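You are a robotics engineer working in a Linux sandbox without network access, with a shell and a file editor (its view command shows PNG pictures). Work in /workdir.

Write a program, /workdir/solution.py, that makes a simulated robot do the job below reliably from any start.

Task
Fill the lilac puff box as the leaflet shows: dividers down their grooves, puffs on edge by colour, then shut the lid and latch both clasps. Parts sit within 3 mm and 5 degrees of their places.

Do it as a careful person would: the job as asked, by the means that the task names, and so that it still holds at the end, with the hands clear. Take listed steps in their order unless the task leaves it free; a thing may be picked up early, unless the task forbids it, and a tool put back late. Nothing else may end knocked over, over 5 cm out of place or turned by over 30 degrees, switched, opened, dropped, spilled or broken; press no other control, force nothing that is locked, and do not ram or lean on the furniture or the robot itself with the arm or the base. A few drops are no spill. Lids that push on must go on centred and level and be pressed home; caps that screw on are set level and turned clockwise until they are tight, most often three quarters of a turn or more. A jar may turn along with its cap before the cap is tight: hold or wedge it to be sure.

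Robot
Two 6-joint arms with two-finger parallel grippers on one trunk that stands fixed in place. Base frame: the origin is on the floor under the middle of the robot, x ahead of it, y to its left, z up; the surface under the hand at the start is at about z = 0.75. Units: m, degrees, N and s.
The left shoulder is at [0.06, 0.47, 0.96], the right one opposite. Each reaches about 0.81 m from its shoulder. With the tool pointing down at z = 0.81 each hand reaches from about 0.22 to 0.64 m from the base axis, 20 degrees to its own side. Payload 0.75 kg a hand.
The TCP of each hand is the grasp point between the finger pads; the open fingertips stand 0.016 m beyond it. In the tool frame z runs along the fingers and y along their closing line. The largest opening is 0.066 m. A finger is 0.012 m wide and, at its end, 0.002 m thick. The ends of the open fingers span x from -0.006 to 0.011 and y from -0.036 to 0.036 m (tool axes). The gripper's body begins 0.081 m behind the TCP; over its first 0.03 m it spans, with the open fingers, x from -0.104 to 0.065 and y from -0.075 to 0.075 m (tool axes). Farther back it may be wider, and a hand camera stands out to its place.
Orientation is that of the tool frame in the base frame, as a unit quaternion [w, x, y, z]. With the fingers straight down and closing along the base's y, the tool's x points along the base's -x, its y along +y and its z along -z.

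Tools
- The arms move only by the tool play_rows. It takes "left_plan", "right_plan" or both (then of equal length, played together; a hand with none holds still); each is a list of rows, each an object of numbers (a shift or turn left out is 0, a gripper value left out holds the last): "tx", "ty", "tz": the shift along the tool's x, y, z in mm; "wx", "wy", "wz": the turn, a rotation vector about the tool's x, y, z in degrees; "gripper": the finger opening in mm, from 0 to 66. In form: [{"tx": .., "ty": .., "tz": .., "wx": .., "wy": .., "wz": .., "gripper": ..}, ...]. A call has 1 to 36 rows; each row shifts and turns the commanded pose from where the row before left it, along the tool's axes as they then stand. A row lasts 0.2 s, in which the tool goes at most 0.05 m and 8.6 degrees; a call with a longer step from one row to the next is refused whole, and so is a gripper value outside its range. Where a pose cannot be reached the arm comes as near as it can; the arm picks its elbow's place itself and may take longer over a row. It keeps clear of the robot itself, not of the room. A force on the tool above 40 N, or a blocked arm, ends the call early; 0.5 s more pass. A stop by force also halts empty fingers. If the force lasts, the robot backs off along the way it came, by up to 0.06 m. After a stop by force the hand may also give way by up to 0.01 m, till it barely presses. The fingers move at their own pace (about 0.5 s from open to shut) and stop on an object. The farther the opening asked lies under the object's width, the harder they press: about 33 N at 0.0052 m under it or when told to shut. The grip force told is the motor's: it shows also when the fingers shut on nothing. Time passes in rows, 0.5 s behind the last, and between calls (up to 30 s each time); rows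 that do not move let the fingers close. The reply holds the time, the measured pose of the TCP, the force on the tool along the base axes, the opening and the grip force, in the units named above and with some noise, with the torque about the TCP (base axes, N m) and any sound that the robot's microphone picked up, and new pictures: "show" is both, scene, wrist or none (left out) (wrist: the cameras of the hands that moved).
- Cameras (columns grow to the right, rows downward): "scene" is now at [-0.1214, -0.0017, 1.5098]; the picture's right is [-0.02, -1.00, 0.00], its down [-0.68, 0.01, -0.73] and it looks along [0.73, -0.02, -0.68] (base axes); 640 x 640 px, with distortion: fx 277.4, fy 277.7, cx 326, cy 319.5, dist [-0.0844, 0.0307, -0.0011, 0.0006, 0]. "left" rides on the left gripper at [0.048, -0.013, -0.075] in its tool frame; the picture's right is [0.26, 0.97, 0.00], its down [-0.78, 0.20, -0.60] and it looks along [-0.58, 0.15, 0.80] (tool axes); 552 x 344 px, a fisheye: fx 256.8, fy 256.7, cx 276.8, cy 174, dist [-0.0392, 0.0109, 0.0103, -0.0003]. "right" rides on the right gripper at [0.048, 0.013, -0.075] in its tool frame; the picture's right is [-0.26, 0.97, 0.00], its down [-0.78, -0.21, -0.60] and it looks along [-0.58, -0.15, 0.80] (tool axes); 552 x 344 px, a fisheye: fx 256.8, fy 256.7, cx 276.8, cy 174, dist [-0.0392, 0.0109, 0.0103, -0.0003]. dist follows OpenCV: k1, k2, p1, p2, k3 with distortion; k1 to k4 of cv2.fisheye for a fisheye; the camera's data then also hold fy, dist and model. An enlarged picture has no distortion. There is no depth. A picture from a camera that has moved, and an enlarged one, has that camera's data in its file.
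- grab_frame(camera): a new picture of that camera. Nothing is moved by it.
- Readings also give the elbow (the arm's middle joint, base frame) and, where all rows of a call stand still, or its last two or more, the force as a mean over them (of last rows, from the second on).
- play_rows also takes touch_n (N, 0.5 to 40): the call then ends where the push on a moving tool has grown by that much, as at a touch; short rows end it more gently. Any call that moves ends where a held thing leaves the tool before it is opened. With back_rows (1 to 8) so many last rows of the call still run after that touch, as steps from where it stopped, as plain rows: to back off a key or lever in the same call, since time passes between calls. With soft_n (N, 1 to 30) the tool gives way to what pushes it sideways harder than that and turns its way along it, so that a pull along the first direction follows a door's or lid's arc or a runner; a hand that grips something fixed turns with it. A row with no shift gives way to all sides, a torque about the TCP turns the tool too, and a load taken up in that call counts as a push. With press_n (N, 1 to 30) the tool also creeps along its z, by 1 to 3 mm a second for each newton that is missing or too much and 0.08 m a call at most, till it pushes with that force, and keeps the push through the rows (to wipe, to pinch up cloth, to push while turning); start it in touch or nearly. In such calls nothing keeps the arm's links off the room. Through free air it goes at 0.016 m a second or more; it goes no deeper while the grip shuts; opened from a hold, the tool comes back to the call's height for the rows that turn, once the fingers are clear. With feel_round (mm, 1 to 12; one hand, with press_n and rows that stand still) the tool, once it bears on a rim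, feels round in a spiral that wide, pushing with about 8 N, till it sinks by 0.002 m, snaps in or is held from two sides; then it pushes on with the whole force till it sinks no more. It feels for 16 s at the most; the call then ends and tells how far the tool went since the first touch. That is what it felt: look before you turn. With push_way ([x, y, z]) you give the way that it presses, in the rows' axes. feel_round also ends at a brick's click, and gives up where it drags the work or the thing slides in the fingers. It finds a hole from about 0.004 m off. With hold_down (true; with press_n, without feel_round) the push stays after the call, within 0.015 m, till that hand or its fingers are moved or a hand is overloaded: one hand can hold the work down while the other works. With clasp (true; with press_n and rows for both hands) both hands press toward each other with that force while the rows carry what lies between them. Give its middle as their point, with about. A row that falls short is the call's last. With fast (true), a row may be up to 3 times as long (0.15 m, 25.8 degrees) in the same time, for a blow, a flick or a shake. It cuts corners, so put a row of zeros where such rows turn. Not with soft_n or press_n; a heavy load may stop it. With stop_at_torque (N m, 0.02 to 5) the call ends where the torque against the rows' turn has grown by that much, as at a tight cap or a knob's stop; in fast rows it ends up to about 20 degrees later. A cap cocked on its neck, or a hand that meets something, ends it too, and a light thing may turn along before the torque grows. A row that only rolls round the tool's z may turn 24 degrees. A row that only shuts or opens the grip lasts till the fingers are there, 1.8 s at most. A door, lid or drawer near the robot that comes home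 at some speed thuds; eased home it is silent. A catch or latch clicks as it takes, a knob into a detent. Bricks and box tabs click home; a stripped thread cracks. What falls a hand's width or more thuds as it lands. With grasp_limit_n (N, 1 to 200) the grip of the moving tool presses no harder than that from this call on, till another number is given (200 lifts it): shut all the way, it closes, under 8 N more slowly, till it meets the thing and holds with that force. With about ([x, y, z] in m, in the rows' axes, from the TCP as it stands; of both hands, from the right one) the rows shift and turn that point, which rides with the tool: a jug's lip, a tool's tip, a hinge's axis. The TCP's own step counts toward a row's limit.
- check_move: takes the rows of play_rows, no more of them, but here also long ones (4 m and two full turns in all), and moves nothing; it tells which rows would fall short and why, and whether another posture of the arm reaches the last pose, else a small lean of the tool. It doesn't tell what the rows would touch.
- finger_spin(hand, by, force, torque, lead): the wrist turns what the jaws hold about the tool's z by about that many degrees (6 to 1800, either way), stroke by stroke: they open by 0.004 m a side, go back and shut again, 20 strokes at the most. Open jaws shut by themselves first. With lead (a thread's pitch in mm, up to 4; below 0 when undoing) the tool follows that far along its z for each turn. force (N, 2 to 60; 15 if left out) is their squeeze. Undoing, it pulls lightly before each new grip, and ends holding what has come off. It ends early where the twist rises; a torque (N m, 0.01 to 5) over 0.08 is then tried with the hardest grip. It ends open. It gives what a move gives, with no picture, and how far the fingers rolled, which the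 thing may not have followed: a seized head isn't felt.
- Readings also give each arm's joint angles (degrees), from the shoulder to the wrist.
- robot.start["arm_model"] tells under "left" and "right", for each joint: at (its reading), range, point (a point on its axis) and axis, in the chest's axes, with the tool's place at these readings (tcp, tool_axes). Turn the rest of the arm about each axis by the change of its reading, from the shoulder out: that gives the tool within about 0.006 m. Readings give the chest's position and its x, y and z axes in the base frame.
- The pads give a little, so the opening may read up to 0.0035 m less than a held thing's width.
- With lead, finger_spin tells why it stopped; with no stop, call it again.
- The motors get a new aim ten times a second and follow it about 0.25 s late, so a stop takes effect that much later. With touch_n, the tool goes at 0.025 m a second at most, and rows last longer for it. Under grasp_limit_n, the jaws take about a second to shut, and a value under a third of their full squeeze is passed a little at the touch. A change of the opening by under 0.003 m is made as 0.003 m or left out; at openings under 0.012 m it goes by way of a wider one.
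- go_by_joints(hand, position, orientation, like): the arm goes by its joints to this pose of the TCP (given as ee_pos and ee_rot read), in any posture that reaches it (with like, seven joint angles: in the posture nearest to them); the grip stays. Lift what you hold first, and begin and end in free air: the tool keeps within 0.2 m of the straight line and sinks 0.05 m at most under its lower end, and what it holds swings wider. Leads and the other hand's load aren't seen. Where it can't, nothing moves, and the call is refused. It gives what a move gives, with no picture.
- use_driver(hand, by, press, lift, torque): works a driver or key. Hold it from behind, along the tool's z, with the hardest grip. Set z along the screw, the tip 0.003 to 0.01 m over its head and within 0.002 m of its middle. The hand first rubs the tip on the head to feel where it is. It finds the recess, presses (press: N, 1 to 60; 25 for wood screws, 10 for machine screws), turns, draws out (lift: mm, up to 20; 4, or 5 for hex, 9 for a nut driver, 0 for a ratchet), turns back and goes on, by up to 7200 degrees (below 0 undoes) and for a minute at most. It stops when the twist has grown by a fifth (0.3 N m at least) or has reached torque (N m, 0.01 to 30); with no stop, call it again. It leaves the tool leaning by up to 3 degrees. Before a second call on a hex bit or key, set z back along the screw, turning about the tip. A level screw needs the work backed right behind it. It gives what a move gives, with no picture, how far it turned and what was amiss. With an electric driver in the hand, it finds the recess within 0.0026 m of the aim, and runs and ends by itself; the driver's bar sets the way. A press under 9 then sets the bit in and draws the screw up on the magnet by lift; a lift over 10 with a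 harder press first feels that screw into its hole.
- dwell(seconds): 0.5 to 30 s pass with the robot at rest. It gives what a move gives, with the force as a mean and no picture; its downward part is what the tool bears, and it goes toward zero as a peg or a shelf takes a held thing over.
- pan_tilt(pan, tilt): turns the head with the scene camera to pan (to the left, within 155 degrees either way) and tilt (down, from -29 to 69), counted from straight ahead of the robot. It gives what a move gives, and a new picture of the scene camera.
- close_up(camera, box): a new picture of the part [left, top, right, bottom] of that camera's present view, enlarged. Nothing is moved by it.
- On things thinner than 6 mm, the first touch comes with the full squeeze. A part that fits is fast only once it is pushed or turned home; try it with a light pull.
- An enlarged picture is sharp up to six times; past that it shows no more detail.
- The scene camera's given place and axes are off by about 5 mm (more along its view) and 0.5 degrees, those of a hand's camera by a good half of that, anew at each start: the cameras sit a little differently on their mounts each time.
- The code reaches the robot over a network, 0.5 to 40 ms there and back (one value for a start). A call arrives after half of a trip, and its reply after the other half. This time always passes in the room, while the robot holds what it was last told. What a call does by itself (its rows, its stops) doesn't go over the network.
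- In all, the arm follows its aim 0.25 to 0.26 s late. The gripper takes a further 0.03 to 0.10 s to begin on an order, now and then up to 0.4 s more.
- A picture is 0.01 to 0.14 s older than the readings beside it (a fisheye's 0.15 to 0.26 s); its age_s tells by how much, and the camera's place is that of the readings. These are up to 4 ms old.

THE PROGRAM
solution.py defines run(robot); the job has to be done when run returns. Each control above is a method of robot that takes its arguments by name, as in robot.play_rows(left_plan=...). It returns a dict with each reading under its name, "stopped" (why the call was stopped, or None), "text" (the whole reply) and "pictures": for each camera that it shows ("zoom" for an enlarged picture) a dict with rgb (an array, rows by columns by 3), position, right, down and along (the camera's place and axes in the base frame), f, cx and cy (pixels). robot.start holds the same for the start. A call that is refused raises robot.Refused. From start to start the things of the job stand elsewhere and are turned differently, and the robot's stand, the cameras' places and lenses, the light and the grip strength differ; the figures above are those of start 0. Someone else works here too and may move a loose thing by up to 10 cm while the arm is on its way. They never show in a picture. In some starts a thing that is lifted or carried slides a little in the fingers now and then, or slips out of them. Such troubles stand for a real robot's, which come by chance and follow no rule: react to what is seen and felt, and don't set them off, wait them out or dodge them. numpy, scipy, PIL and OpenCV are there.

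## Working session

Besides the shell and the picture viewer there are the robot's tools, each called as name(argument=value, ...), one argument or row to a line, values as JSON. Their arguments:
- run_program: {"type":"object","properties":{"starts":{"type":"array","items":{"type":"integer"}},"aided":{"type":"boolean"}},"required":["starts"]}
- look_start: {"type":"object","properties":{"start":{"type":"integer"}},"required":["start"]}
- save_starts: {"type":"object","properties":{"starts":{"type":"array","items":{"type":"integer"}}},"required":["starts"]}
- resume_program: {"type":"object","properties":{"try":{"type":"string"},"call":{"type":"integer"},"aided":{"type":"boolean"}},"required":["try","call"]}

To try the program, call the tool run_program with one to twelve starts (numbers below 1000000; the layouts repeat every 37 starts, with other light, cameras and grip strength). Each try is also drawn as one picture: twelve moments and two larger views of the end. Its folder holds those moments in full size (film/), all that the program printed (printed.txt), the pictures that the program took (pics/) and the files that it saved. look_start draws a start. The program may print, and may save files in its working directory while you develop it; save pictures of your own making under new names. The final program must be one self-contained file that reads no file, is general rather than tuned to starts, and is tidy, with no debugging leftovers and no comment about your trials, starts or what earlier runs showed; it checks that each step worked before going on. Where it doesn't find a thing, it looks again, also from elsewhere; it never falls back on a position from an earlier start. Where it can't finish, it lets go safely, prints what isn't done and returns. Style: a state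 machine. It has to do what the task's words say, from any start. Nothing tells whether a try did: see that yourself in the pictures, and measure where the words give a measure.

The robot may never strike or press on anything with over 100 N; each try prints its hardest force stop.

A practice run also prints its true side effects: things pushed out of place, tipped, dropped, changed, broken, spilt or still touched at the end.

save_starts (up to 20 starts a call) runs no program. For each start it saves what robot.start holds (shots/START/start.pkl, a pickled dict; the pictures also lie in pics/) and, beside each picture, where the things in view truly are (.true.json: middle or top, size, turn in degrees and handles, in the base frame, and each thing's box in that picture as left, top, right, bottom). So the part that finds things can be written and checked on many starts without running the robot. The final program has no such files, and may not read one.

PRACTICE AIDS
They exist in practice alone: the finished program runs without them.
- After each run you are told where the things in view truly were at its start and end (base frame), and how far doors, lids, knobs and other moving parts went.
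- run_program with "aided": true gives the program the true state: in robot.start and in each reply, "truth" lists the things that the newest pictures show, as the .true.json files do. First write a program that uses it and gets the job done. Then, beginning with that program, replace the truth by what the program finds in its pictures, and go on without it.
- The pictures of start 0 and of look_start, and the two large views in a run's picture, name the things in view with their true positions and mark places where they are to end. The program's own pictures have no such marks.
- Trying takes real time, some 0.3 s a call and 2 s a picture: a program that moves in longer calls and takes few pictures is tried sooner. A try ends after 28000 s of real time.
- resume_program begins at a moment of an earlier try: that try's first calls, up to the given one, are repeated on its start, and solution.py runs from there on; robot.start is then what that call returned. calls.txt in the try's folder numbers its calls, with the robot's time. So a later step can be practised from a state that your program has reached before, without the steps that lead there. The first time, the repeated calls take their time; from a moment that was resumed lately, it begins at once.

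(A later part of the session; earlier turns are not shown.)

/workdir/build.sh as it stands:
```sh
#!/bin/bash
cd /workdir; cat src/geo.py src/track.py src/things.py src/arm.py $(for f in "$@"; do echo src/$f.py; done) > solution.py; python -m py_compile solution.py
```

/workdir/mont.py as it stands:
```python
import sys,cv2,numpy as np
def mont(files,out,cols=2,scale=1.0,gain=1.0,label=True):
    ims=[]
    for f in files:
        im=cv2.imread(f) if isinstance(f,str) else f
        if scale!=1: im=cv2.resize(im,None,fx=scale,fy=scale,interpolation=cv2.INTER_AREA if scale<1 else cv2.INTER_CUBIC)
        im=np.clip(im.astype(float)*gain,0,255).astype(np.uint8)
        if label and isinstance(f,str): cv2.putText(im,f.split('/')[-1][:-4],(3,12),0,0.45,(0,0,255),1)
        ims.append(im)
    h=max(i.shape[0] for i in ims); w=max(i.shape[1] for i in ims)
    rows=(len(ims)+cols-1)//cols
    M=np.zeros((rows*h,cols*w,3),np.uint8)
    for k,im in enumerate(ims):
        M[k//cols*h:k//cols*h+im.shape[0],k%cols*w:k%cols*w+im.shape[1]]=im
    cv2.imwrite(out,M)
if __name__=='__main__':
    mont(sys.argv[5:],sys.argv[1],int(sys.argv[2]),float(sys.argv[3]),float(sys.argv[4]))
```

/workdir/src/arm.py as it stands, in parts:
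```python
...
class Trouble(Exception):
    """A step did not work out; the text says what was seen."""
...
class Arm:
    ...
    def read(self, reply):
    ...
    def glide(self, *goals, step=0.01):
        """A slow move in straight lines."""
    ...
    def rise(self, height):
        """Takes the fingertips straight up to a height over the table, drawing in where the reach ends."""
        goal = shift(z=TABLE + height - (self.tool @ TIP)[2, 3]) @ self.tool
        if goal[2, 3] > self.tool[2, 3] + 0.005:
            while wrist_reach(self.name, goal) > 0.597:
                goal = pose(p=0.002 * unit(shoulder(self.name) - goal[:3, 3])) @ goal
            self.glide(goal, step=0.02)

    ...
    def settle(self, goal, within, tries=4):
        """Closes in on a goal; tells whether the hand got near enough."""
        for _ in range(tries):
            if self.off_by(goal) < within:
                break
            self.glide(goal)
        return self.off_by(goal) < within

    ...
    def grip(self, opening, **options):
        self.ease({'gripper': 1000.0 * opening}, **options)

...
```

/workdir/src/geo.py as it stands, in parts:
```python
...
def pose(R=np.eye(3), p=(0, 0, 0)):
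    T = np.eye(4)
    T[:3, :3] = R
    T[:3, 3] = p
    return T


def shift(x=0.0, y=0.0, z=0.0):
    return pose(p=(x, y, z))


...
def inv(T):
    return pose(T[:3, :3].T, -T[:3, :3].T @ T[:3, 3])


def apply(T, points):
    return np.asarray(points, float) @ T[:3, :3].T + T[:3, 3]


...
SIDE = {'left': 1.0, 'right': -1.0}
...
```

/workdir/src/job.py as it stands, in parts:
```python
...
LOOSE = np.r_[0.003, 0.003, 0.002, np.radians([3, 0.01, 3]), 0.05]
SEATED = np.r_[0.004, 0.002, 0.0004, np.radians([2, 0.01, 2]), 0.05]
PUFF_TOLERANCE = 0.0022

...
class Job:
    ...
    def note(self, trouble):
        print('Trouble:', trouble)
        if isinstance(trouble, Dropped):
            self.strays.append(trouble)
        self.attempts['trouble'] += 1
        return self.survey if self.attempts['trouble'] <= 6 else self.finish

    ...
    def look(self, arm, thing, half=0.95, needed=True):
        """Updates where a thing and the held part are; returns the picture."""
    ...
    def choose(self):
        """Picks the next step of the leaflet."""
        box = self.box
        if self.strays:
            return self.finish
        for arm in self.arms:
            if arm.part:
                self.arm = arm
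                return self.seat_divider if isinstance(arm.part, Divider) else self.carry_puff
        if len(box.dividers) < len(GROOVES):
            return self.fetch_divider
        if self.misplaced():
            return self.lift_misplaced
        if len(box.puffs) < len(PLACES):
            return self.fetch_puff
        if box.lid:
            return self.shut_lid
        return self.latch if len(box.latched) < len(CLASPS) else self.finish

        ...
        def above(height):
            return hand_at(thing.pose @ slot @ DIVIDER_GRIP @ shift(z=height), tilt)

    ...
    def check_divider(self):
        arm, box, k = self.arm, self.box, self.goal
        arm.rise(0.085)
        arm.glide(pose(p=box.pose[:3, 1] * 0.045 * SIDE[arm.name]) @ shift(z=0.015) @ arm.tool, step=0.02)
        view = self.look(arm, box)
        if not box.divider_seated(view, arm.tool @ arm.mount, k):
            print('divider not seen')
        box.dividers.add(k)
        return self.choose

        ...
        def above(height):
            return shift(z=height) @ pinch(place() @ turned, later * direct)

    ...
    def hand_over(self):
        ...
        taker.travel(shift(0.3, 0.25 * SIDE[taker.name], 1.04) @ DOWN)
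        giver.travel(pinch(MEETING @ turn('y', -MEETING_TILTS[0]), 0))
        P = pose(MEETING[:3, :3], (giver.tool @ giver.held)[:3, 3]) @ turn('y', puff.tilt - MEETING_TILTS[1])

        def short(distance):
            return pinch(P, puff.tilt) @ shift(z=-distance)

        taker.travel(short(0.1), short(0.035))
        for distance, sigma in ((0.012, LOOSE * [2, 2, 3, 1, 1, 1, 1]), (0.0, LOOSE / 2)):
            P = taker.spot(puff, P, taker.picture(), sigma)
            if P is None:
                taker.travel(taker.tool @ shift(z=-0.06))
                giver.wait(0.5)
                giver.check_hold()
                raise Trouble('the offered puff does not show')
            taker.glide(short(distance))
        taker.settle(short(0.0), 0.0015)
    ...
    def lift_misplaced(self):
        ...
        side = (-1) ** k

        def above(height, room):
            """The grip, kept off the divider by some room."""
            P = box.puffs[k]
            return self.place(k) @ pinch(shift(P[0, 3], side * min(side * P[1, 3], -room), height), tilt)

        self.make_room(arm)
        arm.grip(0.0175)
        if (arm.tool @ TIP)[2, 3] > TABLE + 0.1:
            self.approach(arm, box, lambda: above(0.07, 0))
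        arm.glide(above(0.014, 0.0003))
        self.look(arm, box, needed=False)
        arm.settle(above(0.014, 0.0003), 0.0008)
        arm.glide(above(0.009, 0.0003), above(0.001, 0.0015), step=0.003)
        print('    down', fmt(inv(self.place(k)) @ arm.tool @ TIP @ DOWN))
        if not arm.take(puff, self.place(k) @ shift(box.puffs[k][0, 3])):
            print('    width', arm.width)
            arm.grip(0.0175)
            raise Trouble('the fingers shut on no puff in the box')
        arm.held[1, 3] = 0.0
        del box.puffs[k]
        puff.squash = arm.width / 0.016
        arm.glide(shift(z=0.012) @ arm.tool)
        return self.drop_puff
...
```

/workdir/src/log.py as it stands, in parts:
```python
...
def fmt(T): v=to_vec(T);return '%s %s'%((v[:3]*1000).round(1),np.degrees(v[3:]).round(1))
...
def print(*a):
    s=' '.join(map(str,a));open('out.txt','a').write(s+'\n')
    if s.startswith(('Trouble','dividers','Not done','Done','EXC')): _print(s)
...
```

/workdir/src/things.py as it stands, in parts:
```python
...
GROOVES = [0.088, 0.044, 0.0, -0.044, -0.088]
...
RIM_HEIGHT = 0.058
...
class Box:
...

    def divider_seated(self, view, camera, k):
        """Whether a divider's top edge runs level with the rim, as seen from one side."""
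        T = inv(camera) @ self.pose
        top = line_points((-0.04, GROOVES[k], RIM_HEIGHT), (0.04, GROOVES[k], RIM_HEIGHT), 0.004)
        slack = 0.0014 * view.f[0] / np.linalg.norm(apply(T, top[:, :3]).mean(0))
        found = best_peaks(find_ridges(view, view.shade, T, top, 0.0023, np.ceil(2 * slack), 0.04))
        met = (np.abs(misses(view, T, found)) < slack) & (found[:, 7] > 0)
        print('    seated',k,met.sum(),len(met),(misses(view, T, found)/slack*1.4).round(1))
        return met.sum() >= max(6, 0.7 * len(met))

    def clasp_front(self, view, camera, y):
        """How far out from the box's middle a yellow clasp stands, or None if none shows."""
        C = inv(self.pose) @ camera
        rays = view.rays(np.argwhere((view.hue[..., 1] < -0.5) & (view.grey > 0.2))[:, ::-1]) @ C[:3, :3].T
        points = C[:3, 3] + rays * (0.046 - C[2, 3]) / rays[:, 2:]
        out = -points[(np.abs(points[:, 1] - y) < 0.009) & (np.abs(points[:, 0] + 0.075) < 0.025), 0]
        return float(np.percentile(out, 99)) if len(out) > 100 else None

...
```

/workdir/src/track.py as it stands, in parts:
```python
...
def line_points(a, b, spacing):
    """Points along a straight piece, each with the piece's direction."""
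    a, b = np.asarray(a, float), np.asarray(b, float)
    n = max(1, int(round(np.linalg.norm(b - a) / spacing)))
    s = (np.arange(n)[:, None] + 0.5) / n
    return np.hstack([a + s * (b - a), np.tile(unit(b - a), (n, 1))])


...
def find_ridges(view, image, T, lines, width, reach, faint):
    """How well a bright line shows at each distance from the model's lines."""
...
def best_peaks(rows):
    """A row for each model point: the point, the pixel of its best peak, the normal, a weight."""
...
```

```bash
cd /workdir && grep -E "STATE|RESULT|CORRECT|Trouble|forced|ends|seated|down|width|stopped|heard|TRUE|divider not" runs/026_start2/out.txt | cut -c1-230 | head -190
```

```text
STATE begin call 0 t 0 goal None
STATE survey call 0 t 0 goal None
STATE fetch_divider call 4 t 10 goal None
STATE seat_divider call 14 t 26 goal 4
    ends [-44.31 -88.64  44.96  45.58 -86.8   48.86]
    ends [-43.42 -88.54   9.42  46.58 -88.87   8.94]
STATE check_divider call 30 t 49 goal 4
    seated 4 7 19 [ 2.   1.9  1.9  1.8  1.7  1.7  1.6  1.6  1.5  1.5  1.4  1.4  1.3  1.3  1.2  1.2  1.1  0.  -1.2]
divider not seen
STATE fetch_divider call 33 t 52 goal 4
STATE seat_divider call 41 t 63 goal 3
    ends [-41.49 -42.02  52.02  48.24 -40.25  58.79]
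STATE seat_divider call 52 t 78 goal 3
    ends [-44.7  -44.58  45.24  45.21 -43.67  49.2 ]
    ends [-44.9  -43.7    8.14  45.1  -43.95   7.58]
STATE check_divider call 65 t 96 goal 3
    seated 3 14 19 [1.7 1.6 1.6 1.5 1.4 1.4 1.3 1.3 1.2 1.2 1.1 1.1 1.  1.  0.9 0.9 0.9 0.8 0.7]
STATE fetch_divider call 68 t 100 goal 3
STATE seat_divider call 76 t 110 goal 2
    ends [-44.98  -0.24  45.06  44.9   -0.96  49.67]
    ends [-44.62  -0.46  11.89  45.38  -0.44  11.94]
STATE check_divider call 90 t 131 goal 2
    seated 2 10 19 [-1.8 -1.7 -1.7 -1.6 -1.5 -1.5 -1.5 -1.5 -1.4 -1.4 -1.3 -1.3 -1.3 -1.3 -1.3 -1.3 -1.2 -1.2  0. ]
divider not seen
STATE fetch_divider call 93 t 134 goal 2
STATE seat_divider call 101 t 145 goal 1
    ends [-44.71  43.37  45.    45.18  43.03  49.41]
    ends [-44.36  43.42  10.84  45.64  44.35  11.32]
STATE check_divider call 111 t 159 goal 1
    seated 1 19 19 [-0.2 -0.2 -0.2 -0.1 -0.1 -0.2 -0.1 -0.2 -0.2 -0.2 -0.2 -0.3 -0.2 -0.2 -0.2 -0.3 -0.3 -0.3 -0.3]
STATE fetch_divider call 114 t 162 goal 1
STATE seat_divider call 124 t 176 goal 0
    ends [-44.98  87.45  44.76  44.89  87.15  49.5 ]
    ends [-43.55  88.01  10.89  46.45  87.61  10.6 ]
STATE check_divider call 134 t 190 goal 0
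    seated 0 19 19 [-0.5 -0.6 -0.5 -0.5 -0.5 -0.5 -0.5 -0.5 -0.4 -0.4 -0.5 -0.5 -0.5 -0.5 -0.4 -0.4 -0.5 -0.5 -0.4]
STATE fetch_puff call 137 t 193 goal 0
STATE hand_over call 151 t 213 goal 0
Trouble: the fingers shut on no puff in the hand-over
STATE survey call 164 t 233 goal 0
STATE hand_over call 168 t 246 goal 0
STATE seat_puff call 180 t 274 goal 0
    forced [ 1.  -2.8  0. ] [0. 0. 0.]
STATE drop_puff call 184 t 280 goal 0
STATE check_puffs call 197 t 291 goal 0
RESULT left 0 [ 0.8 -0.2  7. ] [-0.2 -0.  -0.2] (0, '[ 2.2 -3.2 -0.4] [-1.1 -0.  -0.3]')
STATE lift_misplaced call 200 t 295 goal 0
CORRECT 0 [ 2.2 -3.2 -0.4] [-1.1 -0.  -0.3]
    down [ 2.8 -2.9 18.6] [-0.1 -0.3 -0. ]
STATE drop_puff call 210 t 308 goal 0
STATE check_puffs call 215 t 312 goal 0
RESULT left 0 [0.2 0.1 5.6] [ 0.1 -0.3 -0.1] (0, '[ 0.2  0.2 -0.4] [-1.  -0.  -0.2]')
STATE fetch_puff call 218 t 316 goal 0
STATE hand_over call 228 t 330 goal 1
STATE seat_puff call 243 t 358 goal 1
    forced [ 1.1 -2.8  0. ] [0. 0. 0.]
STATE drop_puff call 247 t 365 goal 1
STATE check_puffs call 253 t 370 goal 1
RESULT left 1 [0.2 0.6 7.4] [ 0.6 -0.3  0.2] (1, '[ 2.1 -2.2 -0. ] [0.4 0.  0.3]') (0, '[-0.1  0.7 -0.2] [ 1.2 -0.   0.2]')
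STATE lift_misplaced call 256 t 374 goal 1
CORRECT 1 [ 2.1 -2.2 -0. ] [0.4 0.  0.3]
    down [ 1.8  1.  19.3] [ 0.1 -0.  -0.4]
STATE drop_puff call 264 t 385 goal 1
STATE check_puffs call 273 t 393 goal 1
RESULT left 1 [-0.7  0.8  4.7] [0.4 0.1 0.2] (1, '[-1.5  1.1 -0.3] [-0.6  0.   0.1]') (0, '[ 0.2  0.4 -0.5] [-0.4  0.   0.2]')
STATE fetch_puff call 276 t 397 goal 1
STATE hand_over call 285 t 410 goal 2
STATE seat_puff call 298 t 434 goal 2
    forced [-3.  -0.3  0. ] [0. 0. 0.]
STATE drop_puff call 302 t 440 goal 2
STATE check_puffs call 307 t 445 goal 2
RESULT left 2 [-0.1  0.6  5.5] [ 0.  -0.   0.1] (2, '[-2.3  0.3  0.1] [ 0.3 -0.   0.1]')
STATE lift_misplaced call 310 t 448 goal 2
CORRECT 2 [-2.3  0.3  0.1] [ 0.3 -0.   0.1]
    down [-2.3 -0.9 25.3] [-0.2 -0.2  0.3]
    width 0.0
Trouble: the fingers shut on no puff in the box
STATE survey call 318 t 459 goal 2
STATE lift_misplaced call 323 t 469 goal 2
CORRECT 2 [-2.3  0.3  0.1] [ 0.3 -0.   0.1]
    down [-2.2  0.3 19.1] [ 0.  -0.1  0.1]
    width 0.0
Trouble: the fingers shut on no puff in the box
STATE survey call 335 t 489 goal 2
STATE lift_misplaced call 339 t 497 goal 2
CORRECT 2 [-2.3  0.3  0.1] [ 0.3 -0.   0.1]
    down [-2.3 -0.7 17.6] [-0.2  0.1  0.1]
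    width 0.0
Trouble: the fingers shut on no puff in the box
STATE survey call 351 t 517 goal 2
STATE fetch_puff call 355 t 525 goal 2
STATE hand_over call 365 t 540 goal 3
STATE seat_puff call 380 t 568 goal 3
    forced [-0.7  2.9  0. ] [0. 0. 0.]
STATE drop_puff call 384 t 574 goal 3
  stopped stopped in row 5 (left hand): the force on the tool passed its limit at 40 N (the readings are from after the stop); the commanded pose is now the measured one
Trouble: the left arm was stopped: stopped in row 5 (left hand): the force on the tool passed its limit at 40 N (the readings are from after the stop); the commanded pose is now the measured one
STATE survey call 394 t 588 goal 3
STATE seat_puff call 399 t 598 goal 3
    forced [2.8 1.  0. ] [0. 0. 0.]
STATE drop_puff call 403 t 608 goal 3
STATE check_puffs call 424 t 634 goal 3
RESULT left 3 [ 5.9  0.1 10. ] [-0.4 -1.   0.5] (3, False) (2, '[11.1  2.   0.3] [ 5.3 -0.  -0.7]')
STATE fetch_puff call 427 t 638 goal 3
STATE hand_over call 436 t 653 goal 4
STATE seat_puff call 449 t 677 goal 4
    forced [-2.2  2.   0. ] [0. 0. 0.]
STATE drop_puff call 457 t 687 goal 4
STATE check_puffs call 465 t 694 goal 4
RESULT left 4 [ 0.9 -0.2  8.1] [-0.   0.  -0.1] (4, '[-0.8  1.3  0.6] [-1.1  0.   0.4]')
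STATE fetch_puff call 468 t 697 goal 4
STATE hand_over call 477 t 710 goal 5
STATE seat_puff call 490 t 735 goal 5
    forced [-2.5  1.6  0. ] [0. 0. 0.]
STATE drop_puff call 494 t 741 goal 5
STATE check_puffs call 508 t 754 goal 5
RESULT left 5 [ 0.8 -1.6  4.9] [-0.2 -0.3 -0.1] (5, '[ 0.6 -0.3  0.8] [ 0.   0.  -0.2]') (4, '[-0.4  1.6  0.5] [1.1 0.  1.1]')
STATE fetch_puff call 511 t 758 goal 5
STATE hand_over call 520 t 772 goal 6
STATE seat_puff call 533 t 796 goal 6
    forced [2.9 0.8 0. ] [0. 0. 0.]
STATE drop_puff call 537 t 802 goal 6
STATE check_puffs call 544 t 810 goal 6
RESULT left 6 [ 0.1 -0.1  8.1] [-0.8 -0.8 -0.1] (6, '[ 4.1 -0.2  0.4] [1.1 0.  0.1]')
STATE lift_misplaced call 547 t 813 goal 6
CORRECT 6 [ 4.1 -0.2  0.4] [1.1 0.  0.1]
    down [ 3.1 -1.7 19.4] [ 0.   0.3 -0.1]
STATE drop_puff call 554 t 823 goal 6
STATE check_puffs call 563 t 830 goal 6
RESULT left 6 [-0.7 -0.4  6.8] [-0.1  0.1  0. ] (6, '[-1.  -0.8  0.5] [ 0.2  0.  -0.1]')
STATE fetch_puff call 566 t 834 goal 6
STATE hand_over call 575 t 848 goal 7
STATE seat_puff call 588 t 873 goal 7
    forced [2.9 0.9 0. ] [0. 0. 0.]
STATE drop_puff call 592 t 879 goal 7
STATE check_puffs call 600 t 886 goal 7
RESULT left 7 [ 0.2 -0.   7.5] [-0.1  0.  -0.1] (7, '[ 3.7  1.7 -0.1] [ 0.5 -0.  -0. ]') (6, '[-1.   0.8 -0.4] [1.5 0.  0.6]')
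STATE lift_misplaced call 603 t 890 goal 7
CORRECT 7 [ 3.7  1.7 -0.1] [ 0.5 -0.  -0. ]
    down [ 4.  2. 21.] [-0.2  0.   0.2]
STATE drop_puff call 613 t 904 goal 7
STATE check_puffs call 626 t 917 goal 7
RESULT left 7 [ 0.6 -0.7  5.3] [-0.  -0.2 -0.1] (7, '[-0.4  0.6 -0.1] [ 0.4  0.  -0.3]') (6, '[-0.8  1.6  0.1] [1.9 0.  1.1]')
STATE fetch_puff call 629 t 921 goal 7
STATE seat_puff call 638 t 935 goal 8
    forced [ 3. -0.  0.] [0. 0. 0.]
STATE drop_puff call 645 t 945 goal 8
STATE check_puffs call 658 t 959 goal 8
RESULT right 8 [-0.2  0.5 10.5] [ 0.  -0.1  0. ] (8, '[ 3.1  1.4 -0.5] [-0.4 -0.  -0.1]')
STATE lift_misplaced call 661 t 962 goal 8
CORRECT 8 [ 3.1  1.4 -0.5] [-0.4 -0.  -0.1]
    down [ 3.9 -0.1 24.8] [  0.1 -10.1   0.1]
    width 0.0
Trouble: the fingers shut on no puff in the box
STATE survey call 671 t 976 goal 8
STATE lift_misplaced call 676 t 987 goal 8
CORRECT 8 [ 3.1  1.4 -0.5] [-0.4 -0.  -0.1]
    down [ 4.6 -1.1 22.8] [  0.2 -10.2  -0.1]
STATE drop_puff call 688 t 1011 goal 8
STATE check_puffs call 700 t 1023 goal 8
RESULT right 8 [-0.8 -0.7  2.4] [-0.1  0.1 -0.2] (8, '[-0.7  0.1 -0. ] [-0.1 -0.   0.2]')
STATE fetch_puff call 703 t 1027 goal 8
STATE seat_puff call 711 t 1038 goal 9
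    forced [-1.7 -2.5  0. ] [0. 0. 0.]
STATE drop_puff call 716 t 1046 goal 9
STATE check_puffs call 727 t 1058 goal 9
RESULT right 9 [-0.4 -0.6  8.8] [-0.4  0.2  0.2] (9, '[-2.5  1.5 -0.2] [-0.7  0.  -0.4]') (8, '[-0.3  0.9 -0.1] [-1. -0. -0.]')
STATE lift_misplaced call 730 t 1061 goal 9
CORRECT 9 [-2.5  1.5 -0.2] [-0.7  0.  -0.4]
    down [-3.2  1.7 20.3] [ 0.2  0.3 -0. ]
STATE drop_puff call 737 t 1072 goal 9
STATE check_puffs call 742 t 1076 goal 9
RESULT right 9 [-0.1 -0.1  5.2] [ 0.   0.2 -0.3] (9, '[-0.2  0.3 -0.4] [-0.3  0.   0. ]') (8, '[-0.2  1.2 -0.1] [-0.2  0.   0.2]')
STATE fetch_puff call 745 t 1080 goal 9
STATE seat_puff call 757 t 1096 goal 10
    forced [0.3 3.  0. ] [0. 0. 0.]
STATE drop_puff call 762 t 1104 goal 10
STATE check_puffs call 768 t 1110 goal 10
RESULT right 10 [-0.3 -0.9  6.2] [-0.4  0.2  0.1] (10, '[-1.   2.   0.1] [ 0.3 -0.   0.3]')
STATE lift_misplaced call 771 t 1114 goal 10
CORRECT 10 [-1.   2.   0.1] [ 0.3 -0.   0.3]
    down [-1.9 -0.7 19.5] [0.  0.2 0.3]
STATE drop_puff call 777 t 1122 goal 10
STATE check_puffs call 786 t 1131 goal 10
RESULT right 10 [0.7 0.5 5.5] [ 0.2 -0.4  0.2] (10, '[ 1.3  0.8 -0.3] [ 0.1 -0.   0.5]')
STATE fetch_puff call 789 t 1135 goal 10
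STATE seat_puff call 797 t 1146 goal 11
    forced [-2.8  1.2  0. ] [0. 0. 0.]
STATE drop_puff call 802 t 1154 goal 11
STATE check_puffs call 811 t 1164 goal 11
```

```bash
cd /workdir && awk '/STATE lift_misplaced call 310/,/STATE fetch_puff call 355/' runs/026_start2/out.txt | cut -c1-220; awk '/STATE hand_over call 151/,/STATE survey call 164/' runs/026_start2/out.txt | cut -c1-220;  grep -E "RESULT|CORRECT|Trouble|forced|ends|seated|down|width|stopped|heard|TRUE|divider not" runs/026_start6/out.txt | cut -c1-190
```

```text
STATE lift_misplaced call 310 t 448 goal 2
CORRECT 2 [-2.3  0.3  0.1] [ 0.3 -0.   0.1]
  82 l box ok  s 0.75 n 44 moved [ 0. -0.  0.] [-0. -0.  0.] tip [-3.5 73.  62.3] [ 0.2 -0.2  0.1]
    down [-2.3 -0.9 25.3] [-0.2 -0.2  0.3]
    width 0.0
Trouble: the fingers shut on no puff in the box
STATE survey call 318 t 459 goal 2
  survey box [417.3  59.  750. ] [ 0.   0.  -4.6]
  survey rack [485.8 342.2 750. ] [ 0.   0.  10.5]
  survey tray [ 356.3 -222.4  750. ] [ 0.   0.  -7.7]
STATE lift_misplaced call 323 t 469 goal 2
CORRECT 2 [-2.3  0.3  0.1] [ 0.3 -0.   0.1]
  83 l box ok {'wide': True} s 0.89 n 181 moved [ 0. -0.  0.] [ 0.  0. -0.] tip [  9.5  -7.7 216.3] [  0.5 -10.2   0.5]
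  84 l box ok  s 0.78 n 93 moved [ 0. -0. -0.] [-0. -0.  0.] tip [ -0.1  75.2 118.8] [ 0.1 -0.6  0.1]
  85 l box ok  s 0.77 n 47 moved [-0.  0.  0.] [0. 0. 0.] tip [-1.8 75.5 64.6] [-1.4  0.3  0.2]
    down [-2.2  0.3 19.1] [ 0.  -0.1  0.1]
    width 0.0
Trouble: the fingers shut on no puff in the box
STATE survey call 335 t 489 goal 2
  survey box [417.6  59.1 750. ] [ 0.   0.  -4.6]
  survey rack [486.  342.3 750. ] [ 0.   0.  10.5]
  survey tray [ 356.5 -222.4  750. ] [ 0.   0.  -7.6]
STATE lift_misplaced call 339 t 497 goal 2
CORRECT 2 [-2.3  0.3  0.1] [ 0.3 -0.   0.1]
  86 l box ok  s 0.73 n 83 moved [-0. -0. -0.] [-0. -0. -0.] tip [ -2.   75.2 117. ] [ 1.4 -0.4  0. ]
  87 l box ok  s 0.79 n 49 moved [ 0.  0. -0.] [0. 0. 0.] tip [-1. 74. 65.] [-1.4  0.3  0.1]
    down [-2.3 -0.7 17.6] [-0.2  0.1  0.1]
    width 0.0
Trouble: the fingers shut on no puff in the box
STATE survey call 351 t 517 goal 2
  survey box [410.8  59.7 750. ] [ 0.   0.  -4.6]
  survey rack [486.  342.2 750. ] [ 0.   0.  10.5]
  survey tray [ 350.8 -221.6  750. ] [ 0.   0.  -7.7]
STATE fetch_puff call 355 t 525 goal 2
STATE hand_over call 151 t 213 goal 0
  43    held ok s 0.89 n 67 by [-1.  -0.5  0. ] [-0.6 -0.  -0.5] at [ -31.8 -237.9  105.7] [-1.  -6.7 -3.2]
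  44    spot brown puff s 0.68 n 52 [-2.4 14.3 19.6] [ 1.7 -0.   3.4]
  45    spot brown puff s 0.63 n 48 [-0.4  0.9 -1. ] [-0.2 -0.  -0.4]
Trouble: the fingers shut on no puff in the hand-over
STATE survey call 164 t 233 goal 0
    ends [-44.78  44.78  43.76  45.12  44.34  47.92]
    ends [-40.56  44.41   9.56  49.43  44.03  11.09]
    seated 1 14 19 [1.7 1.7 1.6 1.5 1.5 1.4 1.4 1.3 1.2 1.2 1.1 1.1 1.  0.9 0.9 0.8 0.9 0.8 0.6]
    ends [-44.36 -88.51  45.94  45.55 -87.34  49.8 ]
    ends [-43.39 -87.25  11.75  46.55 -87.39   8.34]
    seated 4 19 19 [-0.2 -0.1 -0.  -0.   0.   0.   0.1  0.1  0.2  0.2  0.2  0.3  0.3  0.3  0.3  0.3  0.4  0.4  0.4]
    ends [-44.83  44.85  44.43  45.08  44.4   48.52]
    ends [-42.3   42.32  12.    47.7   42.61  11.14]
    seated 1 15 19 [1.6 1.5 1.5 1.4 1.4 1.3 1.2 1.2 1.2 1.1 1.  0.9 0.9 0.9 0.9 0.8 0.8 0.7 0. ]
    ends [-45.38 -44.33  44.4   44.54 -43.52  48.05]
    ends [-45.29 -43.55   9.61  44.71 -43.92   9.83]
    seated 3 16 19 [-1.5 -1.4 -1.4 -1.4 -1.3 -1.3 -1.2 -1.2 -1.2 -1.1 -1.1 -1.  -1.  -1.  -1.  -1.  -1.  -0.9 -1. ]
    ends [-44.73   0.19  44.9   45.15   0.53  49.65]
    ends [-40.97  -0.31  13.2   48.94   0.44   9.2 ]
    seated 2 10 19 [1.8 1.6 1.6 1.6 1.4 1.4 1.4 1.3 1.2 1.2 1.1 1.  1.  1.  1.  0.  0.  0.  0. ]
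divider not seen
    ends [-44.77  44.74  43.75  45.09  44.56  48.73]
    ends [-44.81  43.41  10.79  45.14  43.26   7.69]
    seated 1 12 19 [1.8 1.8 1.7 1.6 1.5 1.5 1.4 1.4 1.3 1.3 1.2 1.1 1.  1.  0.9 0.9 0.9 0.9 0.5]
divider not seen
    ends [-44.25  87.72  44.48  45.69  86.79  47.58]
    ends [-44.28  87.09   9.79  45.72  87.44  10.18]
    seated 0 19 19 [-1.  -0.9 -0.9 -0.9 -0.9 -0.8 -0.9 -0.8 -0.8 -0.8 -0.8 -0.7 -0.8 -0.7 -0.8 -0.7 -0.7 -0.7 -0.8]
    forced [ 1.  -2.8  0. ] [0. 0. 0.]
RESULT left 0 [ 0.8 -0.6  7.9] [-0.5 -0.2  0.2] (0, '[ 2.3 -3.8 -0.7] [-1.1  0.  -0.1]')
CORRECT 0 [ 2.3 -3.8 -0.7] [-1.1  0.  -0.1]
    down [ 2.1 -4.4 18.7] [-0.1 -0.  -0.1]
RESULT left 0 [0.1 0.2 4.8] [-0.2  0.   0. ] (0, '[-0.   0.1 -0.7] [-1.   0.  -0.2]')
    forced [ 1.1 -2.8  0. ] [0. 0. 0.]
RESULT right 1 [ 0.8 -0.6  9.7] [-0.5 -0.1 -0.8] (1, '[ 1.5 -2.1 -0.1] [-0.3  0.  -0.5]') (0, '[-0.7  0.7  0.3] [0.8 0.  0.1]')
CORRECT 1 [ 1.5 -2.1 -0.1] [-0.3  0.  -0.5]
    down [ 2.1  0.9 19.6] [-0.2 -0.1  0.1]
RESULT left 1 [-0.4  0.3  4.6] [-0.3 -0.1  0.1] (1, '[-0.8 -0.2 -0.2] [-0.7 -0.  -0.1]') (0, '[-0.1  0.6 -0.6] [ 0.  -0.   0.6]')
    forced [-3.  -0.3  0. ] [0. 0. 0.]
RESULT right 2 [0.9 0.6 8.6] [ 0.5 -0.4 -0.3] (2, '[-2.5  1.1  0.1] [-0.8 -0.  -0.3]')
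CORRECT 2 [-2.5  1.1  0.1] [-0.8 -0.  -0.3]
    down [-2.2 -1.4 19.9] [-0.1 -5.2  0.1]
RESULT right 2 [-0.1 -0.8  3.7] [-0.5  0.1 -0.1] (2, '[-0.3 -0.3  0.2] [-0.8 -0.  -0.5]')
    forced [-0.7  2.9  0. ] [0. 0. 0.]
RESULT right 3 [ 0.4  0.5 10.6] [ 0.5 -0.   0.1] (3, '[-0.5  2.9  0.3] [-1.4  0.  -0.1]') (2, '[ 0.   2.4 -0.2] [-3.3  0.   0.3]')
CORRECT 2 [ 0.   2.4 -0.2] [-3.3  0.   0.3]
    down [ 1.6 -0.4 22.2] [ 0.6 -5.3 -0.1]
RESULT right 2 [-0.2  0.4  1.9] [-0.1  0.  -0.1] (2, '[-0.7  1.1  0.1] [-0.8  0.  -0.5]') (3, '[-0.8  2.9  0.2] [-0.8 -0.  -0.6]')
CORRECT 3 [-0.8  2.9  0.2] [-0.8 -0.  -0.6]
    down [-0.9  4.3 21.7] [ 0.3 -0.3  0.1]
RESULT right 3 [-0.4  0.1  3.9] [-0.4 -0.1  0.1] (3, '[-0.1 -0.2  0.1] [-0.8  0.   0.1]') (2, '[-0.5  0.9  0.3] [-0.6  0.   0.1]')
    forced [2.8 1.  0. ] [0. 0. 0.]
RESULT right 4 [1.1 1.2 9.1] [ 0.2 -0.1  0.1] (4, '[4.4 1.9 0.1] [-0.8  0.   0.5]')
CORRECT 4 [4.4 1.9 0.1] [-0.8  0.   0.5]
    down [ 4.7 -2.2 17.2] [-0.1  0.1 -0.1]
RESULT right 4 [ 0.4 -0.5  9.4] [0.4 0.  0. ] (4, '[ 0.7 -0.5  0.2] [-1.2  0.   0.4]')
    forced [-2.2  2.   0. ] [0. 0. 0.]
RESULT right 5 [ 0.4 -0.5  8.5] [-0.3  0.2 -0.2] (5, '[-0.9  1.4  0.4] [-0.7  0.  -0.4]') (4, '[0.6 0.4 0.3] [-0.1  0.  -0. ]')
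    forced [-2.5  1.6  0. ] [0. 0. 0.]
RESULT right 6 [0.3 0.5 6.8] [-0.2  0.8 -0.1] (6, '[-1.6  1.6  0.3] [-0.4 -0.   0.3]')
CORRECT 6 [-1.6  1.6  0.3] [-0.4 -0.   0.3]
    down [-1.8  0.1 22.1] [ 0.2 -0.3 -0.1]
RESULT right 6 [-0.7 -0.1  2.5] [-0.2  0.2  0.2] (6, '[-0.1  0.3  0.2] [-0.4 -0.   0.8]')
    forced [2.9 0.8 0. ] [0. 0. 0.]
RESULT right 7 [-0.5 -0.6  9.5] [ 0.1  0.8 -0.3] (7, '[1.9 1.2 0. ] [-0.4  0.  -0.1]') (6, '[-0.3  0.5  0.2] [0.1 0.  1.1]')
CORRECT 7 [1.9 1.2 0. ] [-0.4  0.  -0.1]
    down [ 3.3  2.7 22.4] [ 0.5 -0.2  0. ]
RESULT right 7 [0.7 0.7 3.4] [ 0.2 -0.2 -0.2] (7, '[0.5 1.  0.2] [-0.1  0.   0. ]') (6, '[-0.5  0.9 -0.1] [0.4 0.  0.9]')
    forced [2.9 0.9 0. ] [0. 0. 0.]
RESULT right 8 [-0.1 -0.4  6.6] [-0.2  0.1 -0.1] (8, '[ 2.3  0.6 -0.2] [-0.4 -0.   0.1]')
CORRECT 8 [ 2.3  0.6 -0.2] [-0.4 -0.   0.1]
    down [ 2.6 -1.5 19.8] [ 0.1 -0.  -0.1]
RESULT right 8 [0.  0.5 5.6] [-0.4 -0.3 -0.1] (8, '[-0.3  0.7 -0.1] [-0.9 -0.   0.1]')
    forced [ 3. -0.  0.] [0. 0. 0.]
RESULT right 9 [-0.2 -0.7  5. ] [ 0.3  0.6 -0.2] (9, '[ 3.1  0.8 -0.1] [-0.6  0.   0.3]') (8, '[ 0.5  1.9 -0.3] [-0.  -0.   0.6]')
CORRECT 9 [ 3.1  0.8 -0.1] [-0.6  0.   0.3]
    down [ 3.5  1.6 18.7] [ 0.   0.2 -0.3]
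RESULT right 9 [-0.2 -0.2  6.7] [-0.2  0.1  0.3] (9, '[-0.1  0.5 -0.1] [-0.3  0.   0.4]') (8, '[ 0.4  2.  -0.5] [-0.3  0.   0.4]')
    forced [-1.7 -2.5  0. ] [0. 0. 0.]
RESULT right 10 [-1.1  0.1  4.7] [-0.3  0.3  0.4] (10, '[-2.8 -2.6 -0.3] [0.8 0.  0.3]')
CORRECT 10 [-2.8 -2.6 -0.3] [0.8 0.  0.3]
    down [-3.2 -2.  18.6] [0.  0.1 0.1]
RESULT right 10 [-1.  -0.1  5.3] [-0.1  0.4 -0.1] (10, '[-1.3 -0.4 -0.3] [0.8 0.  0.3]')
    forced [0.3 3.  0. ] [0. 0. 0.]
RESULT right 11 [-0.4 -0.1  6.3] [-0.6  0.  -0.2] (11, '[-0.2  1.6  0. ] [-1.  -0.   0.2]') (10, '[-1.3  0.1 -0.4] [-0.4 -0.   0.3]')
  heard thud
  heard click
  heard click
TRUE D0 [-0.  -0.8  0. ] -0 0
TRUE D1 [ 0.  -0.9  0. ] -0 0
TRUE D2 [0. 0. 0.] -0 0
TRUE D3 [-0.   0.9  0. ] -0 0
TRUE D4 [0.  0.8 0. ] -0 0
TRUE P0 [-0.2  0.5  0. ] -0 90
TRUE P1 [0. 0. 0.] -0 90
TRUE P2 [-0.3  1.4  0. ] -0 90
TRUE P3 [ 0.1 -0.1  0. ] 1 90
TRUE P4 [0.9 0.3 0. ] 1 90
TRUE P5 [-0.   1.8  0. ] -0 90
TRUE P6 [0.8 1.2 0. ] 1 90
TRUE P7 [2.1 0.9 0. ] 1 90
TRUE P8 [0.9 1.1 0. ] 1 90
TRUE P9 [ 1.2 -0.3  0. ] 1 90
```

```bash
cd /workdir && python mont.py v/a.jpg 3 0.6 1 runs/026_start2/d08{1,2,3,4,5,7}.jpg && sed -n 155,166p runs/026_start2/calls.txt | cut -c1-300; sed -n 311,320p runs/026_start2/calls.txt | cut -c1-300; ls runs/026_start2 | grep -v jpg
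```

```text
155 219.0 s play_rows
156 222.7 s play_rows
157 225.7 s play_rows
158 225.7 s close_up
159 227.3 s play_rows
160 227.3 s close_up
161 228.9 s play_rows
162 230.0 s play_rows
163 231.2 s play_rows
164 232.9 s play_rows
165 237.0 s play_rows
166 244.5 s play_rows
311 449.2 s play_rows
312 451.1 s play_rows
313 451.1 s close_up
314 452.7 s play_rows
315 454.0 s play_rows
316 456.9 s play_rows
317 458.1 s play_rows
318 459.2 s play_rows
319 461.5 s play_rows
320 465.8 s play_rows
calls.txt
film
film.png
log.pkl
out.txt
pics
printed.txt
solution.py
states.txt
```

View /workdir/v/a.jpg

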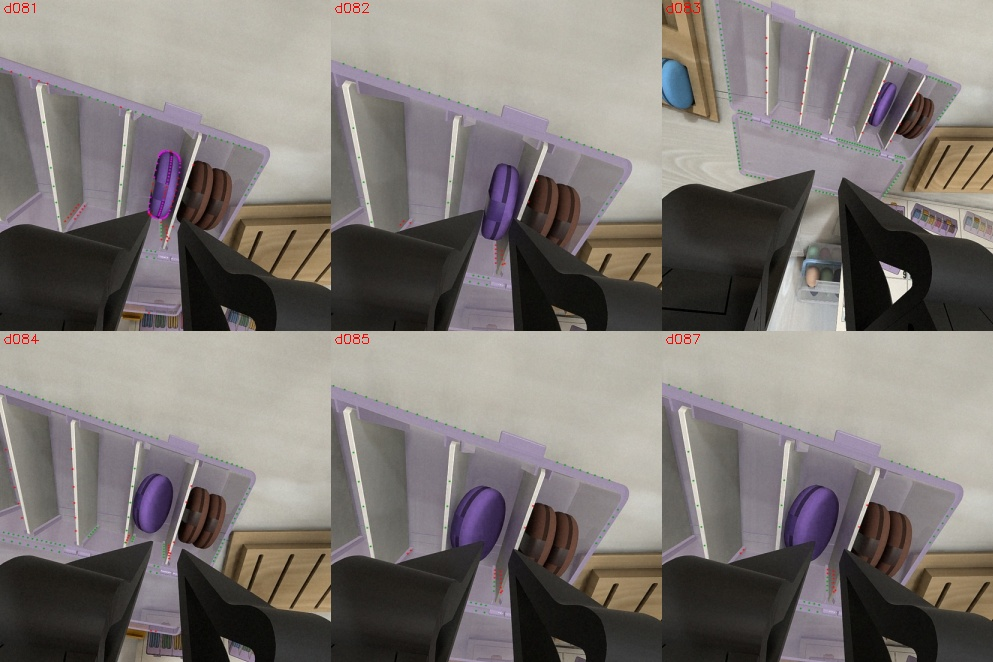

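```bash
cd /workdir; python mont.py v/a.jpg 3 0.6 1 runs/026_start2/d04{3,4,5,6,7,8}.jpg; sed -n 169,181p runs/026_start2/calls.txt | tr '\n' ';'; awk '/STATE hand_over call 168/,/STATE drop_puff call 184/' runs/026_start2/out.txt | cut -c1-220; grep -E "spot" runs/026_start2/out.txt | awk '{print}' | cut -c1-120 | head -40
```

```text
169 247.1 s close_up;170 248.1 s play_rows;171 251.2 s play_rows;172 258.9 s play_rows;173 261.9 s play_rows;174 261.9 s close_up;175 263.9 s play_rows;176 263.9 s close_up;177 265.7 s play_rows;178 266.9 s play_rows;179 268.0 s play_rows;180 273.9 s play_rows;181 276.4 s play_rows;STATE hand_over call 168 t 246 goal 0
  46    held ok s 0.85 n 64 by [ 0.2  0.2 -0.3] [0.4 0.  0.4] at [-103.1 -642.   234.4] [-0.5 -0.2  5.2]
  47    spot brown puff s 0.46 n 35 [ 3.4 18.1  3.7] [ 0.4 -0.   4.1]
  48    spot brown puff s 0.82 n 62 [2.9 0.6 0.6] [ 0.9  0.  -1.5]
STATE seat_puff call 180 t 274 goal 0
  49 l box ok  s 0.99 n 84 moved [-0.  0. -0.] [ 0.  0. -0.] tip [ -0.4 118.  123. ] [-0.6  0.9  0.2]
  49    held ok s 0.75 n 57 by [-0.2  0.2 -0.1] [0.4 0.  0.3] at [ -2.1 118.  105.4] [-0.4  0.7  0.2]
    ribbon -10.52095072143996
    forced [ 1.  -2.8  0. ] [0. 0. 0.]
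STATE drop_puff call 184 t 280 goal 0
  42    spot brown puff s 0.95 n 72 [-1.8 -0.4 -0.2] [ 0.1  0.  -0.3]
  44    spot brown puff s 0.68 n 52 [-2.4 14.3 19.6] [ 1.7 -0.   3.4]
  45    spot brown puff s 0.63 n 48 [-0.4  0.9 -1. ] [-0.2 -0.  -0.4]
  47    spot brown puff s 0.46 n 35 [ 3.4 18.1  3.7] [ 0.4 -0.   4.1]
  48    spot brown puff s 0.82 n 62 [2.9 0.6 0.6] [ 0.9  0.  -1.5]
  54    spot brown puff s 0.90 n 69 [ 2.2 -3.2 -0.4] [-1.1 -0.  -0.3]
  58    spot brown puff s 0.84 n 65 [ 0.2  0.2 -0.4] [-1.  -0.  -0.2]
  60    spot brown puff s 0.91 n 69 [-3.8  0.2 -1.7] [ 0.8 -0.  -0.6]
  62    spot brown puff s 0.76 n 58 [-1.5 13.2 -0.6] [-2.   0.   4.6]
  63    spot brown puff s 0.78 n 59 [0.5 0.7 1.1] [-0.5 -0.   0.2]
  67    spot brown puff s 0.87 n 67 [-0.1  0.7 -0.2] [ 1.2 -0.   0.2]
  67    spot brown puff s 0.82 n 63 [ 2.1 -2.2 -0. ] [0.4 0.  0.3]
  72    spot brown puff s 0.80 n 61 [ 0.2  0.4 -0.5] [-0.4  0.   0.2]
  72    spot brown puff s 0.54 n 41 [-1.5  1.1 -0.3] [-0.6  0.   0.1]
  74    spot purple puff s 0.91 n 70 [ 3.3 -0.3  2. ] [ 0.5 -0.  -0.1]
  76    spot purple puff s 0.83 n 63 [-1.3  7.6  3.4] [-0.5  0.   1.2]
  77    spot purple puff s 0.80 n 61 [ 1.   0.7 -0.9] [-1.1 -0.   0.4]
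  81    spot purple puff s 0.79 n 61 [-2.3  0.3  0.1] [ 0.3 -0.   0.1]
  90    spot purple puff s 0.96 n 73 [-2.1  1.   1.3] [0.4 0.  0.2]
  92    spot purple puff s 0.82 n 62 [-1.9  4.4  1.5] [ 0.5 -0.  -0.4]
  93    spot purple puff s 0.78 n 59 [ 0.8  0.9 -0.7] [-0.2 -0.   0.1]
  102    spot purple puff s 0.60 n 46 [11.1  2.   0.3] [ 5.3 -0.  -0.7]
  102    spot purple puff s 0.16 n 12 False
  102    spot purple puff s 0.17 n 13 False
  102    spot purple puff s 0.13 n 10 False
  104    spot pink puff s 0.84 n 65 [2.5 0.4 0.6] [ 0.4  0.  -0.1]
  106    spot pink puff s 0.78 n 59 [ 0.7 10.3  1.6] [0.5 0.  1.9]
  107    spot pink puff s 0.78 n 59 [ 0.4  0.3 -0.4] [-1.2 -0.   0.3]
  114    spot pink puff s 0.82 n 63 [-0.8  1.3  0.6] [-1.1  0.   0.4]
  116    spot pink puff s 0.89 n 68 [-6.3  0.2  0.9] [ 0.9 -0.  -0.7]
  118    spot pink puff s 0.79 n 60 [-3.3 11.6  4.6] [ 0.  -0.   1.4]
  119    spot pink puff s 0.79 n 60 [ 0.7  0.5 -0.3] [-1.  -0.   0.3]
  125    spot pink puff s 0.70 n 54 [-0.4  1.6  0.5] [1.1 0.  1.1]
  125    spot pink puff s 0.71 n 55 [ 0.6 -0.3  0.8] [ 0.   0.  -0.2]
  127    spot yellow puff s 0.86 n 65 [-0.5  2.  -0.8] [0.9 0.  0.3]
  129    spot yellow puff s 0.82 n 62 [-1.2 15.1  3. ] [0.2 0.  2. ]
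  130    spot yellow puff s 0.82 n 62 [-0.7 -0.2  1.4] [ 0.2 -0.   0. ]
  134    spot yellow puff s 0.84 n 65 [ 4.1 -0.2  0.4] [1.1 0.  0.1]
  139    spot yellow puff s 0.83 n 64 [-1.  -0.8  0.5] [ 0.2  0.  -0.1]
  141    spot yellow puff s 0.87 n 66 [-5.7 -1.1 -0.4] [0.7 0.  0.2]
```

View /workdir/v/a.jpg

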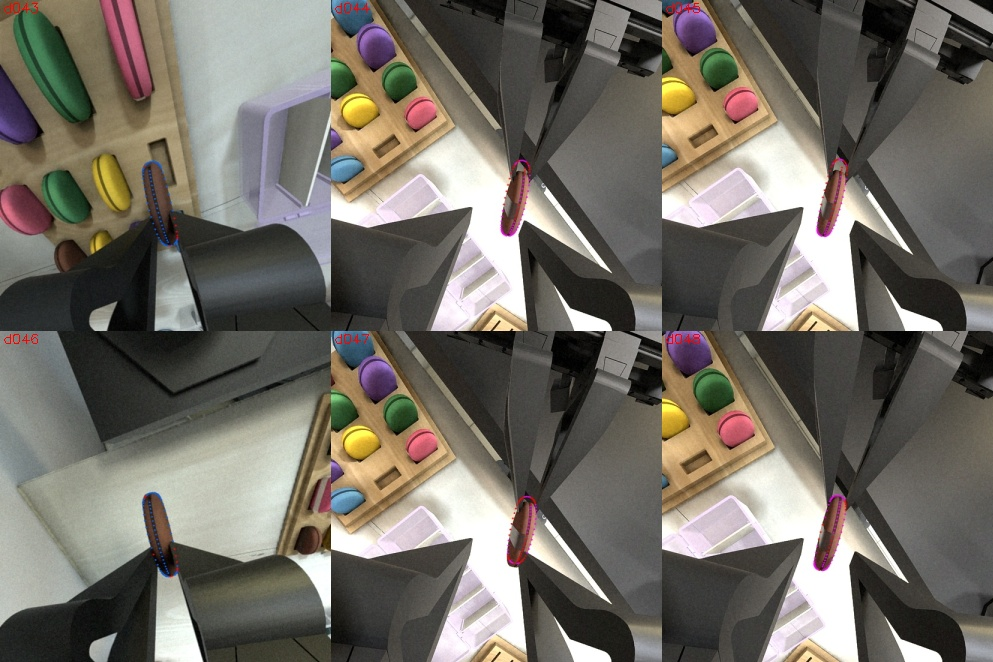

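```bash
cd /workdir && python - <<'E'
import re
s=open('src/job.py').read()
s=s.replace("for distance, sigma in ((0.012, LOOSE * [2, 2, 3, 1, 1, 1, 1]), (0.0, LOOSE / 2)):","for distance, sigma in ((0.012, LOOSE * [1.5, 3, 1, 1, 1, 1, 1]), (0.0, LOOSE / 2)):")
s=s.replace("PUFF_TOLERANCE = 0.0022","PUFF_TOLERANCE = 0.0024")
s=s.replace("""        arm.rise(0.085)
        arm.glide(pose(p=box.pose[:3, 1] * 0.045 * SIDE[arm.name]) @ shift(z=0.015) @ arm.tool, step=0.02)
        view = self.look(arm, box)
        if not box.divider_seated(view, arm.tool @ arm.mount, k):
            print('divider not seen')
""","""        arm.rise(0.085)
        sights = [box.sight_divider(self.look(arm, box), arm.tool @ arm.mount, k)]
        arm.glide(pose(p=box.pose[:3, 1] * 0.05 * SIDE[arm.name]) @ arm.tool, step=0.02)
        sights.append(box.sight_divider(self.look(arm, box), arm.tool @ arm.mount, k))
        print('    seated', k, None not in sights and 1000 * np.linalg.solve([(1, s[1]) for s in sights], [s[0] for s in sights]))
""")
s=s.replace("""        if self.strays:
            return self.finish
""","""        if self.strays:
            stray = self.strays.pop()
            print('Trouble: DROP', fmt(inv(box.pose) @ stray.place), 'base', fmt(stray.place))
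            if isinstance(stray.part, Divider):
                box.dividers.add(self.goal)
            else:
                box.puffs[self.goal] = None
""")
s=s.replace("""            arm.grip(0.0175)
            raise Trouble('the fingers shut on no puff in the box')""","""            arm.grip(0.0175)
            box.puffs[k] = None
            raise Trouble('the fingers shut on no puff in the box')""")
s=s.replace("""        arm.glide(above(0.014, 0.0003))
        self.look(arm, box, needed=False)
        arm.settle(above(0.014, 0.0003), 0.0008)
        arm.glide(above(0.009, 0.0003), above(0.001, 0.0015), step=0.003)
""","""        arm.glide(above(0.014, 0.0003))
        self.look(arm, box, needed=False)
        arm.settle(above(0.014, 0.0003), 0.0008)
        arm.glide(above(0.009, 0.0003), above(0.001, 0.0015), step=0.003)
        arm.settle(above(0.001, 0.0015), 0.0015, 2)
""")
s=s.replace("self.attempts['trouble'] <= 6","self.attempts['trouble'] <= 9")
open('src/job.py','w').write(s)
t=open('src/things.py').read()
a=t.index("    def divider_seated");b=t.index("    def clasp_front")
t=t[:a]+'''    def sight_divider(self, view, camera, k):
        """Where a divider's top edge shows beside its groove at the rim's height, and the slope of that sight; or None."""
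        T = inv(camera) @ self.pose
        top = line_points((-0.04, GROOVES[k], RIM_HEIGHT), (0.02, GROOVES[k], RIM_HEIGHT), 0.003)
        reach = np.ceil(0.006 * view.f[0] / np.linalg.norm(apply(T, top[:, :3]).mean(0)))
        found = best_peaks(find_ridges(view, view.shade, T, top, 0.0023, reach, 0.04))
        eye, rays = inv(T)[:3, 3], view.rays(found[found[:, 7] > 0, 3:5]) @ T[:3, :3]
        slopes = -rays[:, 1] / rays[:, 2]
        if len(slopes) < 8:
            return None
        return float(np.median(eye[1] + slopes * (eye[2] - RIM_HEIGHT)) - GROOVES[k]), float(np.median(slopes))

'''+t[b:]
open('src/things.py','w').write(t)
E
./build.sh job log
```

```text
(no output)
```

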